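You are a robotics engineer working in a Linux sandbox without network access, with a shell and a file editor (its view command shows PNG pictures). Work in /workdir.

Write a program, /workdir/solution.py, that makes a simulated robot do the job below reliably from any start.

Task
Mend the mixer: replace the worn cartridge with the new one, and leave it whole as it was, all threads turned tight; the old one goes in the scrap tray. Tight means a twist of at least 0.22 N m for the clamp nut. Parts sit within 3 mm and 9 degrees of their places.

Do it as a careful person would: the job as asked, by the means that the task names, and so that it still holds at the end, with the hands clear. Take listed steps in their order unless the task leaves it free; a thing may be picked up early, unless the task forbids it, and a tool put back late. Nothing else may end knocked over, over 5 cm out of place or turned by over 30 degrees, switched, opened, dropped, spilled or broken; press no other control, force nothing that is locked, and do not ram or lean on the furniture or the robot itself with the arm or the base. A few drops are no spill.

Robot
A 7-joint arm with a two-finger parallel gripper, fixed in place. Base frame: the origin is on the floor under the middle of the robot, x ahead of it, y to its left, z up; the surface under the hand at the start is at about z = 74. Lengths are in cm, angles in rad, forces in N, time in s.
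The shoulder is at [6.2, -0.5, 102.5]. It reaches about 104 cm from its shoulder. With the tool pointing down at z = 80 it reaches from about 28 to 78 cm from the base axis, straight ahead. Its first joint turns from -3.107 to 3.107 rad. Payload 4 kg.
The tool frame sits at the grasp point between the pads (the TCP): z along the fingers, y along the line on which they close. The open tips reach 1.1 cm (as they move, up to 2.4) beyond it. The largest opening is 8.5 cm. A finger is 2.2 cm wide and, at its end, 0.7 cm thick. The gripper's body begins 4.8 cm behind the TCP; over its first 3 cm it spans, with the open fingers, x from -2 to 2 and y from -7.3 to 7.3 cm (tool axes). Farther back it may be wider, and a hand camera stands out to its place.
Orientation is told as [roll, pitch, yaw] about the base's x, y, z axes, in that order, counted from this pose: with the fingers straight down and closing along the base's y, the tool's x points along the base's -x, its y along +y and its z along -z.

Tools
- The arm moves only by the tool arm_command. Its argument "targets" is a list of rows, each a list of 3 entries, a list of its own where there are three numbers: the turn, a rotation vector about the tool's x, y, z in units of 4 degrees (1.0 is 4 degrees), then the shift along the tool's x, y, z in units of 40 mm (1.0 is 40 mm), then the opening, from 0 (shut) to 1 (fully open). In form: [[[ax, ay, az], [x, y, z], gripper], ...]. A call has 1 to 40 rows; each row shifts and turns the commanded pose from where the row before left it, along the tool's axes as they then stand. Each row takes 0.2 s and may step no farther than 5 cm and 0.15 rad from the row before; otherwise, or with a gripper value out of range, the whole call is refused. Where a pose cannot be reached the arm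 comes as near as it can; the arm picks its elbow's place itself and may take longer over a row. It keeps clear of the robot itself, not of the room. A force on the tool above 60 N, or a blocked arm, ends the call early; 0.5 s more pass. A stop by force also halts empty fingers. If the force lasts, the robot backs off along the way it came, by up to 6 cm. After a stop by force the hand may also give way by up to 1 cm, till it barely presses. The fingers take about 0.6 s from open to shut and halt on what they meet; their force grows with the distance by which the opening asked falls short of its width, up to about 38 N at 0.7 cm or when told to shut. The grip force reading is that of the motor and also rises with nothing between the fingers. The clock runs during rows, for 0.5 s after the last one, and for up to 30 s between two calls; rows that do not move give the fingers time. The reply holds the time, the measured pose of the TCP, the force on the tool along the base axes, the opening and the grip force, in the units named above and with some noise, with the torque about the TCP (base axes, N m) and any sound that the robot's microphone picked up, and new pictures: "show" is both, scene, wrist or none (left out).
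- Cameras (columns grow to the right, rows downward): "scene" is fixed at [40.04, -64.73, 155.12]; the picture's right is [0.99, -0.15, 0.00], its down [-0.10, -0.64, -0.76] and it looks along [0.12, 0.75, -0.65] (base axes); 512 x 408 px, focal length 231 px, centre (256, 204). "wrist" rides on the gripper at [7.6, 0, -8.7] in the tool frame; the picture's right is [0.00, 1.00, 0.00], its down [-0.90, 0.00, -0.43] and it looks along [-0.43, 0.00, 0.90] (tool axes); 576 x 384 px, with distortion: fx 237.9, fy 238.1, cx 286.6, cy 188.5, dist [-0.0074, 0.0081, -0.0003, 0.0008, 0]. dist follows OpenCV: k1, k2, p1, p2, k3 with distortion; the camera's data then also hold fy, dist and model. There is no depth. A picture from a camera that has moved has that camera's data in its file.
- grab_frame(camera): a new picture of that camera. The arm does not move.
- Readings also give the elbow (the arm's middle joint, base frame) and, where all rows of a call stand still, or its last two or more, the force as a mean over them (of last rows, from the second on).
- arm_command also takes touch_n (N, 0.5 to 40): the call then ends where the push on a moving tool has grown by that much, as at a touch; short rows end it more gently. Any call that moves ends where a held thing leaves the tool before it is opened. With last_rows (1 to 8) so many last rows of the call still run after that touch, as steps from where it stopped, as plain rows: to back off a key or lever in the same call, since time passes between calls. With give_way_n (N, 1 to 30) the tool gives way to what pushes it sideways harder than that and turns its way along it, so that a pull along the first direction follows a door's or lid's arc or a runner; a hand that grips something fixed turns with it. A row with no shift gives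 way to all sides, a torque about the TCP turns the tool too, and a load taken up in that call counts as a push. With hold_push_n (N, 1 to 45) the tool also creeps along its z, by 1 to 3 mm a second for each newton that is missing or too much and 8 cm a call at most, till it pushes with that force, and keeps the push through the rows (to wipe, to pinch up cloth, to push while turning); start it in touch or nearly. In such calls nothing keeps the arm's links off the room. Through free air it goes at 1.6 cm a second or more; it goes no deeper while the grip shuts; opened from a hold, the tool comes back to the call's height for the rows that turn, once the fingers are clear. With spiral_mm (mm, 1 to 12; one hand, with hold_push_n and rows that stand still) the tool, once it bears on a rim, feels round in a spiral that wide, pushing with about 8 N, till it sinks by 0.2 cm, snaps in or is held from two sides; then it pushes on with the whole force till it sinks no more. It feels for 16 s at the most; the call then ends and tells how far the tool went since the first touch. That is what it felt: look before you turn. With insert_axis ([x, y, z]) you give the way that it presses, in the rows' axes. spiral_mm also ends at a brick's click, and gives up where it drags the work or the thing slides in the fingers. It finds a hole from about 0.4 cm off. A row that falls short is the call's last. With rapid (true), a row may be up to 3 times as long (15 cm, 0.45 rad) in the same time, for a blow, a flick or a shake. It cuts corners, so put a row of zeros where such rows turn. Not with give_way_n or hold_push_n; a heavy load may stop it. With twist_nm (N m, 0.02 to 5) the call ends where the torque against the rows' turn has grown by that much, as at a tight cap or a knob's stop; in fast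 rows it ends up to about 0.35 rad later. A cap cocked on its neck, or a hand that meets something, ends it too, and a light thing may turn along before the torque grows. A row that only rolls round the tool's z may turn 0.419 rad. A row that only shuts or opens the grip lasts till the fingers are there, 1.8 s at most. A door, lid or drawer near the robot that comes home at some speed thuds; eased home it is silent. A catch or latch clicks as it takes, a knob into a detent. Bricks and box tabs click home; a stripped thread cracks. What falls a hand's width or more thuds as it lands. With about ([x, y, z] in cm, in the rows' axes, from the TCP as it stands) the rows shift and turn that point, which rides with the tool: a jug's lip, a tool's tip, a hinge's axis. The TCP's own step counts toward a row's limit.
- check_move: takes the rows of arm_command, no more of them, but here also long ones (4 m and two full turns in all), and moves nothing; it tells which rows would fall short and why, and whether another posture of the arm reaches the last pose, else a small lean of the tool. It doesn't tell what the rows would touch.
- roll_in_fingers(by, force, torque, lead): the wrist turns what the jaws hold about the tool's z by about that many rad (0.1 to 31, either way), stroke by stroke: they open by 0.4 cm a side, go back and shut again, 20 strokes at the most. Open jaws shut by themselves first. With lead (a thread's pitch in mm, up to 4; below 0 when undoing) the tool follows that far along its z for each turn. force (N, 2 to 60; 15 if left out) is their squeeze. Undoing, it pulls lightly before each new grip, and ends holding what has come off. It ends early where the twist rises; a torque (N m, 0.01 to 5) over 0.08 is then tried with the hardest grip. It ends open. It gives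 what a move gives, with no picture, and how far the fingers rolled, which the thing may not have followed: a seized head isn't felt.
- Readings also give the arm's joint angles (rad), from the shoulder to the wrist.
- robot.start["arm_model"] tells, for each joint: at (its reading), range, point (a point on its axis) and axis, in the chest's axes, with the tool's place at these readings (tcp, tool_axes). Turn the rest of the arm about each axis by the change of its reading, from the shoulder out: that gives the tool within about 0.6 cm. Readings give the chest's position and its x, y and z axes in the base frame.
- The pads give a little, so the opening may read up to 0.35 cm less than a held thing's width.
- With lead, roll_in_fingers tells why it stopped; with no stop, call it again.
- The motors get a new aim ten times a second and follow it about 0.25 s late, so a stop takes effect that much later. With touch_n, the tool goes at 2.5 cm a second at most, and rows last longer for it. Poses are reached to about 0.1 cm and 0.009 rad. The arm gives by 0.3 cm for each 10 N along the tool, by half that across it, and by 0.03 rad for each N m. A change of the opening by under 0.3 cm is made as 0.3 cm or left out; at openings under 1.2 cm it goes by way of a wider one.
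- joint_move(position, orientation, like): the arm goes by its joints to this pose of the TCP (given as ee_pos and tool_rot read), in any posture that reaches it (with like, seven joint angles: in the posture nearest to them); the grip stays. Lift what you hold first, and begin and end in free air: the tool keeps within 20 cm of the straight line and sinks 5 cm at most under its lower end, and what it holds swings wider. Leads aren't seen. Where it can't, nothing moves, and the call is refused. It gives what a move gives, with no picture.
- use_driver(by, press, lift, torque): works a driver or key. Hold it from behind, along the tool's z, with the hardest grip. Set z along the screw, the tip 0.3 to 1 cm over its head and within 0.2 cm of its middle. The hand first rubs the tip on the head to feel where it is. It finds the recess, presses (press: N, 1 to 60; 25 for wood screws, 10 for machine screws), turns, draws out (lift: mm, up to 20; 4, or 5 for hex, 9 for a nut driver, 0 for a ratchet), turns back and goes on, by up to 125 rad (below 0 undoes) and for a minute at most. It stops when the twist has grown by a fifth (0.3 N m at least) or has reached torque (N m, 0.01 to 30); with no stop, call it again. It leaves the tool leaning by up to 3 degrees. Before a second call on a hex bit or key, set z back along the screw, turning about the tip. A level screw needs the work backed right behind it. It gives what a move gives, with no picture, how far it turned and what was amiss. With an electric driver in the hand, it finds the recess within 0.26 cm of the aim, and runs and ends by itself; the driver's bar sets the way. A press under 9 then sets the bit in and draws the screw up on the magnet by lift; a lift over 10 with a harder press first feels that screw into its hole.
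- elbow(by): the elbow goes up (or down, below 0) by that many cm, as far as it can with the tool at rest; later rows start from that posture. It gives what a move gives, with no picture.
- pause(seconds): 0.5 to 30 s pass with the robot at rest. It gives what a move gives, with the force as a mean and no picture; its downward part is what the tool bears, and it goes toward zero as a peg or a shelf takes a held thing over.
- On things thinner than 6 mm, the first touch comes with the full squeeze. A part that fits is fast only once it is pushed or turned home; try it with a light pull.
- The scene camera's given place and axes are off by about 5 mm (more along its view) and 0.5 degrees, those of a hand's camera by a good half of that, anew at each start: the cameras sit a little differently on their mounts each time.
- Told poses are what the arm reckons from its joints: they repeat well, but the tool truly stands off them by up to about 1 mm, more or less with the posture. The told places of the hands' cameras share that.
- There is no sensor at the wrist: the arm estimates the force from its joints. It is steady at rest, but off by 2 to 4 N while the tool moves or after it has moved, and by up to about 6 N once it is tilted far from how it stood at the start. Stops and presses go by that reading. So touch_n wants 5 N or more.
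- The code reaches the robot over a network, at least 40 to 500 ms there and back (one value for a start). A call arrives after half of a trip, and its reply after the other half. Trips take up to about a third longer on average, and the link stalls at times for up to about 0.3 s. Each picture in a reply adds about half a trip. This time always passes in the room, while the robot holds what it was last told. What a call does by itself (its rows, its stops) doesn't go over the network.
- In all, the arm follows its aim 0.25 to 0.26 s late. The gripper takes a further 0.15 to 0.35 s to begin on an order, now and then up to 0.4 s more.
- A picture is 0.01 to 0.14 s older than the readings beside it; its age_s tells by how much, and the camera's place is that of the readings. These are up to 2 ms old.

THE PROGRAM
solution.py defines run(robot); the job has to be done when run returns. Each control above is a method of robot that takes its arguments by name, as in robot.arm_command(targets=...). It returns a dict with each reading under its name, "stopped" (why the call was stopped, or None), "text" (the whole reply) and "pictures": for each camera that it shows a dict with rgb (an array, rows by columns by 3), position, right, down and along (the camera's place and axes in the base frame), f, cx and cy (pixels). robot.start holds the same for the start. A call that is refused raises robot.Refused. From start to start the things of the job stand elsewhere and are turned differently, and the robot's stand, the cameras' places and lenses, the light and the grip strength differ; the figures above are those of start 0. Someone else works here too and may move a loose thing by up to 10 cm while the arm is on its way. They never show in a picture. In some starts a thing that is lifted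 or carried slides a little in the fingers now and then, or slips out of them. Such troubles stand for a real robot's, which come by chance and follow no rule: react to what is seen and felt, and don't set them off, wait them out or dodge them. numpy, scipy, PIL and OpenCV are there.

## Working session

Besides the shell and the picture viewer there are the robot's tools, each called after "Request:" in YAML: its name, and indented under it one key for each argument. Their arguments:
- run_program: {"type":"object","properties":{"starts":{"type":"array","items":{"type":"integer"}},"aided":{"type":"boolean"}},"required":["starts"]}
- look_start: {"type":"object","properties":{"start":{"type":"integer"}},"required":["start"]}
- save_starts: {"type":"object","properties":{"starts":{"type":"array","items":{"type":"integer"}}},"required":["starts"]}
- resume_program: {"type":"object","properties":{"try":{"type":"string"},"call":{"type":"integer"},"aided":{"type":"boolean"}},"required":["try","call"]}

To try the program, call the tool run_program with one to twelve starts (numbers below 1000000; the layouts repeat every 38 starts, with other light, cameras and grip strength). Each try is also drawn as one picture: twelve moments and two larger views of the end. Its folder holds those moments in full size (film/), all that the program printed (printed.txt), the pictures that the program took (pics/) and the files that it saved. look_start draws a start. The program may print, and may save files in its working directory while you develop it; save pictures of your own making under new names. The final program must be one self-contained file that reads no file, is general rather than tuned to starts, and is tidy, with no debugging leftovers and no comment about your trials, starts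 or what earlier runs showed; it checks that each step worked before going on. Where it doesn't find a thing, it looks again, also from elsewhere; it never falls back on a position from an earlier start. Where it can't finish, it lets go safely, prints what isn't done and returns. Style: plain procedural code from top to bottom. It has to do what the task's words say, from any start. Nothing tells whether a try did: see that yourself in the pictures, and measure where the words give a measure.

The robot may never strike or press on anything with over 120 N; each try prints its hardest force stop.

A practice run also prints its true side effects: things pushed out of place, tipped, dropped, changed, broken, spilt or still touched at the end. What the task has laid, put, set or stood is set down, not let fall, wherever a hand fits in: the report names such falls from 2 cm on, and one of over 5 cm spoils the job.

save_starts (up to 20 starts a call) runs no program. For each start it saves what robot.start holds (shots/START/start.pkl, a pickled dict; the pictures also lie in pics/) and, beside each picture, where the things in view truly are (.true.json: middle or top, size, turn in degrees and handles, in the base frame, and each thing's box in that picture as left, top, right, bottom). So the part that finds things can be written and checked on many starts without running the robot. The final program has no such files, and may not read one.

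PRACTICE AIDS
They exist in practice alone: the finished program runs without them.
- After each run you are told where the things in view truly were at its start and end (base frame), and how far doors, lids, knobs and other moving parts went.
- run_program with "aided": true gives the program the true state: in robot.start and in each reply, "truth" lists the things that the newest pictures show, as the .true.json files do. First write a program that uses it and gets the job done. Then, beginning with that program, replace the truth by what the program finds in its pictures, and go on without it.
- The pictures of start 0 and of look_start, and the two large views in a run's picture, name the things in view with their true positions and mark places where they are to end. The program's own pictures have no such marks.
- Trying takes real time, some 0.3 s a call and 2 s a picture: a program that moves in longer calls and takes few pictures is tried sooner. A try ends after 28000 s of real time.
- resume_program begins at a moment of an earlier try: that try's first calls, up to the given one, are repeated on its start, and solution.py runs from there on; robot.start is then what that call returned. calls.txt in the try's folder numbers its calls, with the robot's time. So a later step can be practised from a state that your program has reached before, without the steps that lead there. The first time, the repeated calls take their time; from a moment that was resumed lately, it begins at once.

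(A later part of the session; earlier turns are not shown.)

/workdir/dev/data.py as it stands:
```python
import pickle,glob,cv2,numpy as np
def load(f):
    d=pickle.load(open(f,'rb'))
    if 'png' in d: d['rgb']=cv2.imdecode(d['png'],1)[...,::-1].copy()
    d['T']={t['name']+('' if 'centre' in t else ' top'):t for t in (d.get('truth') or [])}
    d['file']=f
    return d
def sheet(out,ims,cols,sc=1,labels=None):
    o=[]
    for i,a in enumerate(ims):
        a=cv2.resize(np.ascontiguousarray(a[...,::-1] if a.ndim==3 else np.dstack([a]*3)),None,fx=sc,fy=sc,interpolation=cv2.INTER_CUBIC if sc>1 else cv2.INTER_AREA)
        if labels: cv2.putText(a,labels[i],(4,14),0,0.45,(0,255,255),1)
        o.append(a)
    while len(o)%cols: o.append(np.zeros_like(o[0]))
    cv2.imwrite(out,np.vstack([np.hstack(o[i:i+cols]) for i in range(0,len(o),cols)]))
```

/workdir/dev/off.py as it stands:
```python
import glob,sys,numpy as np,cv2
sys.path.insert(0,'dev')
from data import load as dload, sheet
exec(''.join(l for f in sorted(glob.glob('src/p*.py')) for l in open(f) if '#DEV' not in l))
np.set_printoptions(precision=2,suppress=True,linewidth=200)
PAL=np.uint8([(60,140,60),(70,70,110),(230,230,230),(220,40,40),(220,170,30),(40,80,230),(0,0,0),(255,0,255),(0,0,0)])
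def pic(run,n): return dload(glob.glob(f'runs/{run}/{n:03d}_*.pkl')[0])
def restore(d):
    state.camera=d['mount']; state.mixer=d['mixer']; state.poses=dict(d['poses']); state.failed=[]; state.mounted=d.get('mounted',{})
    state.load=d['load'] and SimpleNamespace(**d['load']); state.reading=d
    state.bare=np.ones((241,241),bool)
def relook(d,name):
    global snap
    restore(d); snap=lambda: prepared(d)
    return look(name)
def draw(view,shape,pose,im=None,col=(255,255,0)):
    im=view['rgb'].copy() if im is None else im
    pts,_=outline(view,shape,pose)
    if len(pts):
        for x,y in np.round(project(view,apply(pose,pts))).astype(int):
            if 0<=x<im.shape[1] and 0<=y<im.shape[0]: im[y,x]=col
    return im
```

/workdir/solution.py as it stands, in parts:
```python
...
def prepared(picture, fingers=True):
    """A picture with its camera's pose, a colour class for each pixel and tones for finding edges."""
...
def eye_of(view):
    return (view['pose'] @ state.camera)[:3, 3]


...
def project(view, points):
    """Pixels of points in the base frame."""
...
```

View /workdir/runs/034_start5022/film.png

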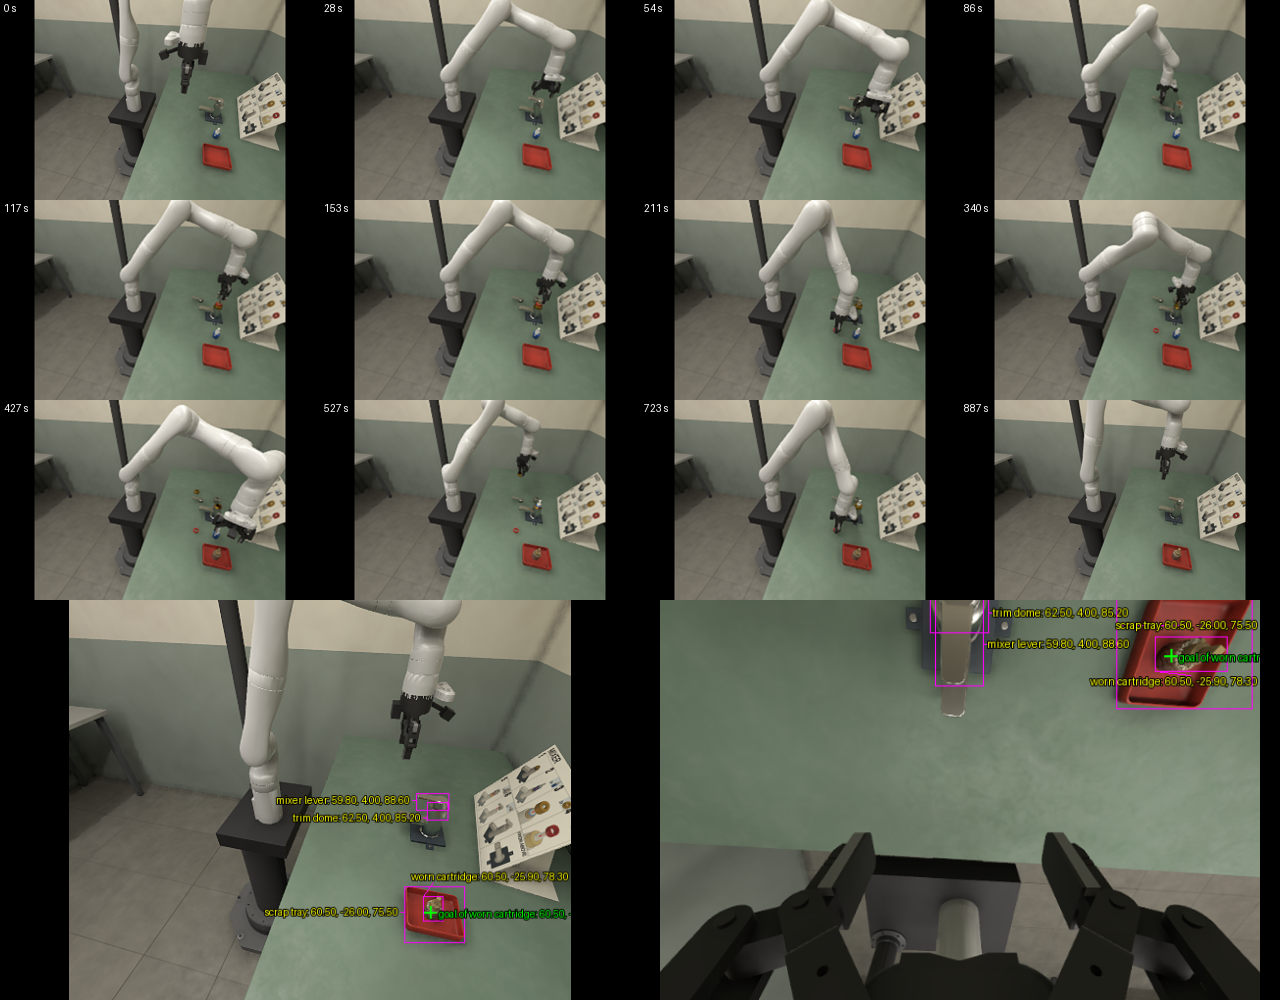

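Request:
run_program:
  starts: [5024,5025,5026,5027,5028,5029,5030,5031,5032,5033,5034,5035]

```text
start 5024: the program ran to its end; ended at 827 s after 295 calls; force stops 0; side effects: none; picture: runs/035_start5024/film.png
truly, at the start (base frame, cm): new cartridge middle [75.5, 2.5, 77.9], turned 91.0 degrees; mixer lever middle [69.7, 19.0, 88.6], turned -90.0 degrees; trim dome middle [72.5, 19.0, 85.2], turned -90.0 degrees; scrap tray top [61.3, 8.5, 74.4], turned -162.0 degrees
truly, at the end (base frame, cm): mixer lever middle [69.8, 19.1, 88.6], turned -90.0 degrees; trim dome middle [72.5, 19.0, 85.2], turned -91.0 degrees; worn cartridge middle [61.8, 8.5, 78.3], turned -120.0 degrees; scrap tray top [61.3, 8.5, 74.4], turned -162.0 degrees; scrap tray middle [61.3, 8.5, 75.5], turned -162.0 degrees
Setback: the clamp nut has slipped.
Setback: the trim dome is no longer where it was.
The mixer is mended.

start 5025: the program ran to its end; ended at 971 s after 330 calls; force stops 0; side effects: none; picture: runs/035_start5025/film.png
truly, at the start (base frame, cm): new cartridge middle [67.9, -10.4, 77.9], turned 145.0 degrees; mixer lever middle [59.7, 4.0, 88.6], turned -90.0 degrees; trim dome middle [62.5, 4.0, 85.2], turned -90.0 degrees; scrap tray top [60.5, -26.0, 74.4], turned -90.0 degrees
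truly, at the end (base frame, cm): mixer lever middle [59.8, 4.0, 88.6], turned -90.0 degrees; trim dome middle [62.5, 4.0, 85.2], turned -90.0 degrees; worn cartridge middle [60.7, -26.1, 78.3], turned -120.0 degrees; scrap tray top [60.5, -26.0, 74.4], turned -90.0 degrees; scrap tray middle [60.5, -26.0, 75.5], turned -90.0 degrees
Setback: the new cartridge has slipped.
Setback: the fingers meet something on the way down to the lever.
The mixer is mended.

start 5026: the program ran to its end; ended at 759 s after 258 calls; force stops 0; side effects: none; picture: runs/035_start5026/film.png
truly, at the start (base frame, cm): new cartridge middle [73.5, 13.8, 77.9], turned 169.0 degrees; mixer lever middle [69.7, 4.0, 88.6], turned -90.0 degrees; trim dome middle [72.5, 4.0, 85.2], turned -90.0 degrees; scrap tray top [61.6, -15.8, 74.4], turned 9.0 degrees
truly, at the end (base frame, cm): mixer lever middle [69.8, 4.0, 88.6], turned -90.0 degrees; trim dome middle [72.5, 4.0, 85.2], turned -89.0 degrees; worn cartridge middle [61.8, -15.9, 78.3], turned -120.0 degrees; scrap tray top [61.6, -15.8, 74.4], turned 9.0 degrees; scrap tray middle [61.6, -15.8, 75.5], turned 9.0 degrees
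The mixer is mended.

start 5027: the program ran to its end; ended at 725 s after 260 calls; force stops 0; side effects: none; picture: runs/035_start5027/film.png
truly, at the start (base frame, cm): new cartridge middle [46.0, 1.2, 77.9], turned -50.0 degrees; mixer lever middle [59.7, 14.0, 88.6], turned -90.0 degrees; trim dome middle [62.5, 14.0, 85.2], turned -90.0 degrees; scrap tray top [69.4, 2.8, 74.4], turned 111.0 degrees
truly, at the end (base frame, cm): mixer lever middle [59.8, 14.1, 88.6], turned -90.0 degrees; trim dome middle [62.5, 14.0, 85.2], turned -89.0 degrees; worn cartridge middle [69.4, 2.9, 78.3], turned -90.0 degrees; scrap tray top [69.4, 2.8, 74.4], turned 111.0 degrees; scrap tray middle [69.4, 2.8, 75.5], turned 111.0 degrees
The mixer is mended.

start 5028: the program ran to its end; ended at 785 s after 278 calls; force stops 0; side effects: none; picture: runs/035_start5028/film.png
truly, at the start (base frame, cm): new cartridge middle [63.3, -12.3, 77.9], turned 132.0 degrees; mixer lever middle [69.7, -1.0, 88.6], turned -90.0 degrees; trim dome middle [72.5, -1.0, 85.2], turned -90.0 degrees; scrap tray top [70.5, -31.0, 74.4], turned -90.0 degrees
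truly, at the end (base frame, cm): mixer lever middle [69.8, -0.9, 88.6], turned -90.0 degrees; trim dome middle [72.5, -1.0, 85.2], turned -91.0 degrees; worn cartridge middle [70.7, -31.2, 78.3], turned -91.0 degrees; scrap tray top [70.5, -31.0, 74.4], turned -90.0 degrees
Setback: the trim dome meets something on the way down.
Setback: the trim dome has slipped.
Setback: the worn cartridge has not come off.
The mixer is mended.

start 5029: the program ran to its end; ended at 833 s after 281 calls; force stops 0; side effects: none; picture: runs/035_start5029/film.png
truly, at the start (base frame, cm): new cartridge middle [53.4, -7.4, 77.9], turned -58.0 degrees; mixer lever middle [59.7, -1.0, 88.6], turned -90.0 degrees; trim dome middle [62.5, -1.0, 85.2], turned -90.0 degrees; scrap tray top [64.9, -20.3, 74.4], turned 128.0 degrees
truly, at the end (base frame, cm): mixer lever middle [59.8, -1.0, 88.6], turned -90.0 degrees; trim dome middle [62.5, -1.0, 85.2], turned -89.0 degrees; worn cartridge middle [65.2, -20.3, 78.3], turned -90.0 degrees; scrap tray top [64.9, -20.3, 74.4], turned 128.0 degrees; scrap tray middle [64.9, -20.3, 75.5], turned 128.0 degrees
The mixer is mended.

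start 5030: the program ran to its end; ended at 729 s after 256 calls; force stops 0; side effects: none; picture: runs/035_start5030/film.png
truly, at the start (base frame, cm): new cartridge middle [65.9, -7.9, 77.9], turned -32.0 degrees; mixer lever middle [59.7, 4.0, 88.6], turned -90.0 degrees; trim dome middle [62.5, 4.0, 85.2], turned -90.0 degrees; scrap tray top [60.5, -26.0, 74.4], turned -90.0 degrees
truly, at the end (base frame, cm): mixer lever middle [59.8, 4.0, 88.6], turned -90.0 degrees; trim dome middle [62.5, 4.0, 85.2], turned -88.0 degrees; worn cartridge middle [60.5, -26.1, 78.3], turned -120.0 degrees; scrap tray top [60.5, -26.0, 74.4], turned -90.0 degrees; scrap tray middle [60.5, -26.0, 75.5], turned -90.0 degrees
The mixer is mended.

start 5031: the program ran to its end; ended at 1114 s after 400 calls; force stops 0; side effects: none; picture: runs/035_start5031/film.png
truly, at the start (base frame, cm): new cartridge middle [70.8, -18.7, 77.9], turned 84.0 degrees; mixer lever middle [64.7, 4.0, 88.6], turned -90.0 degrees; trim dome middle [67.5, 4.0, 85.2], turned -90.0 degrees; scrap tray top [55.8, -11.1, 74.4], turned 37.0 degrees
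truly, at the end (base frame, cm): mixer lever middle [64.7, 4.0, 88.6], turned -89.0 degrees; trim dome middle [67.5, 4.0, 85.2], turned -11.0 degrees; worn cartridge middle [56.0, -11.0, 78.3], turned -120.0 degrees; scrap tray top [55.8, -11.1, 74.4], turned 37.0 degrees; scrap tray middle [55.8, -11.1, 75.5], turned 37.0 degrees
Setback: the trim dome does not sit in its place.
Setback: the trim dome has slipped.
The mixer is mended.

start 5032: the program ran to its end; ended at 820 s after 275 calls; force stops 0; side effects: none; picture: runs/035_start5032/film.png
truly, at the start (base frame, cm): new cartridge middle [53.5, 13.3, 77.9], turned 97.0 degrees; mixer lever middle [64.7, 19.0, 88.6], turned -90.0 degrees; trim dome middle [67.5, 19.0, 85.2], turned -90.0 degrees; scrap tray top [65.5, -11.0, 74.4], turned -90.0 degrees
truly, at the end (base frame, cm): mixer lever middle [64.8, 19.1, 88.6], turned -90.0 degrees; trim dome middle [67.5, 19.0, 85.2], turned -90.0 degrees; worn cartridge middle [65.4, -11.0, 78.3], turned -60.0 degrees; scrap tray top [65.5, -11.0, 74.4], turned -90.0 degrees; scrap tray middle [65.5, -11.0, 75.5], turned -90.0 degrees
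Setback: the worn cartridge has not come off.
The mixer is mended.

start 5033: the program ran to its end; ended at 866 s after 297 calls; force stops 0; side effects: none; picture: runs/035_start5033/film.png
truly, at the start (base frame, cm): new cartridge middle [68.6, -16.2, 77.9], turned -70.0 degrees; mixer lever middle [64.7, 4.0, 88.6], turned -90.0 degrees; trim dome middle [67.5, 4.0, 85.2], turned -90.0 degrees; scrap tray top [65.5, -26.0, 74.4], turned -90.0 degrees
truly, at the end (base frame, cm): mixer lever middle [64.8, 4.0, 88.6], turned -90.0 degrees; trim dome middle [67.5, 4.0, 85.2], turned -90.0 degrees; worn cartridge middle [65.4, -26.0, 78.3], turned -120.0 degrees; scrap tray top [65.5, -26.0, 74.4], turned -90.0 degrees
Setback: the clamp nut has slipped.
Setback: the limit ring has slipped.
The mixer is mended.

start 5034: the program ran to its end; ended at 833 s after 273 calls; force stops 0; side effects: none; picture: runs/035_start5034/film.png
truly, at the start (base frame, cm): new cartridge middle [64.5, -8.5, 77.9], turned 52.0 degrees; mixer lever middle [59.7, 4.0, 88.6], turned -90.0 degrees; trim dome middle [62.5, 4.0, 85.2], turned -90.0 degrees; scrap tray top [60.5, -26.0, 74.4], turned -90.0 degrees; scrap tray middle [60.5, -26.0, 75.5], turned -90.0 degrees
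truly, at the end (base frame, cm): mixer lever middle [59.8, 4.1, 88.6], turned -90.0 degrees; trim dome middle [62.5, 4.0, 85.2], turned -90.0 degrees; worn cartridge middle [60.6, -26.1, 78.3], turned -120.0 degrees; scrap tray top [60.5, -26.0, 74.4], turned -90.0 degrees; mixer leaflet middle [81.2, -0.5, 87.3], turned -84.0 degrees; scrap tray middle [60.5, -26.0, 75.5], turned -90.0 degrees
Setback: the clamp nut has slipped.
The mixer is mended.

start 5035: the program ran to its end; ended at 777 s after 257 calls; force stops 0; side effects: none; picture: runs/035_start5035/film.png
truly, at the start (base frame, cm): new cartridge middle [67.1, -8.2, 77.9], turned -84.0 degrees; mixer lever middle [64.7, 4.0, 88.6], turned -90.0 degrees; trim dome middle [67.5, 4.0, 85.2], turned -90.0 degrees; scrap tray top [65.5, -26.0, 74.4], turned -90.0 degrees
truly, at the end (base frame, cm): mixer lever middle [64.8, 4.0, 88.6], turned -90.0 degrees; trim dome middle [67.5, 4.0, 85.2], turned -90.0 degrees; worn cartridge middle [65.5, -26.0, 78.3], turned -120.0 degrees; scrap tray top [65.5, -26.0, 74.4], turned -90.0 degrees
The mixer is mended.
```

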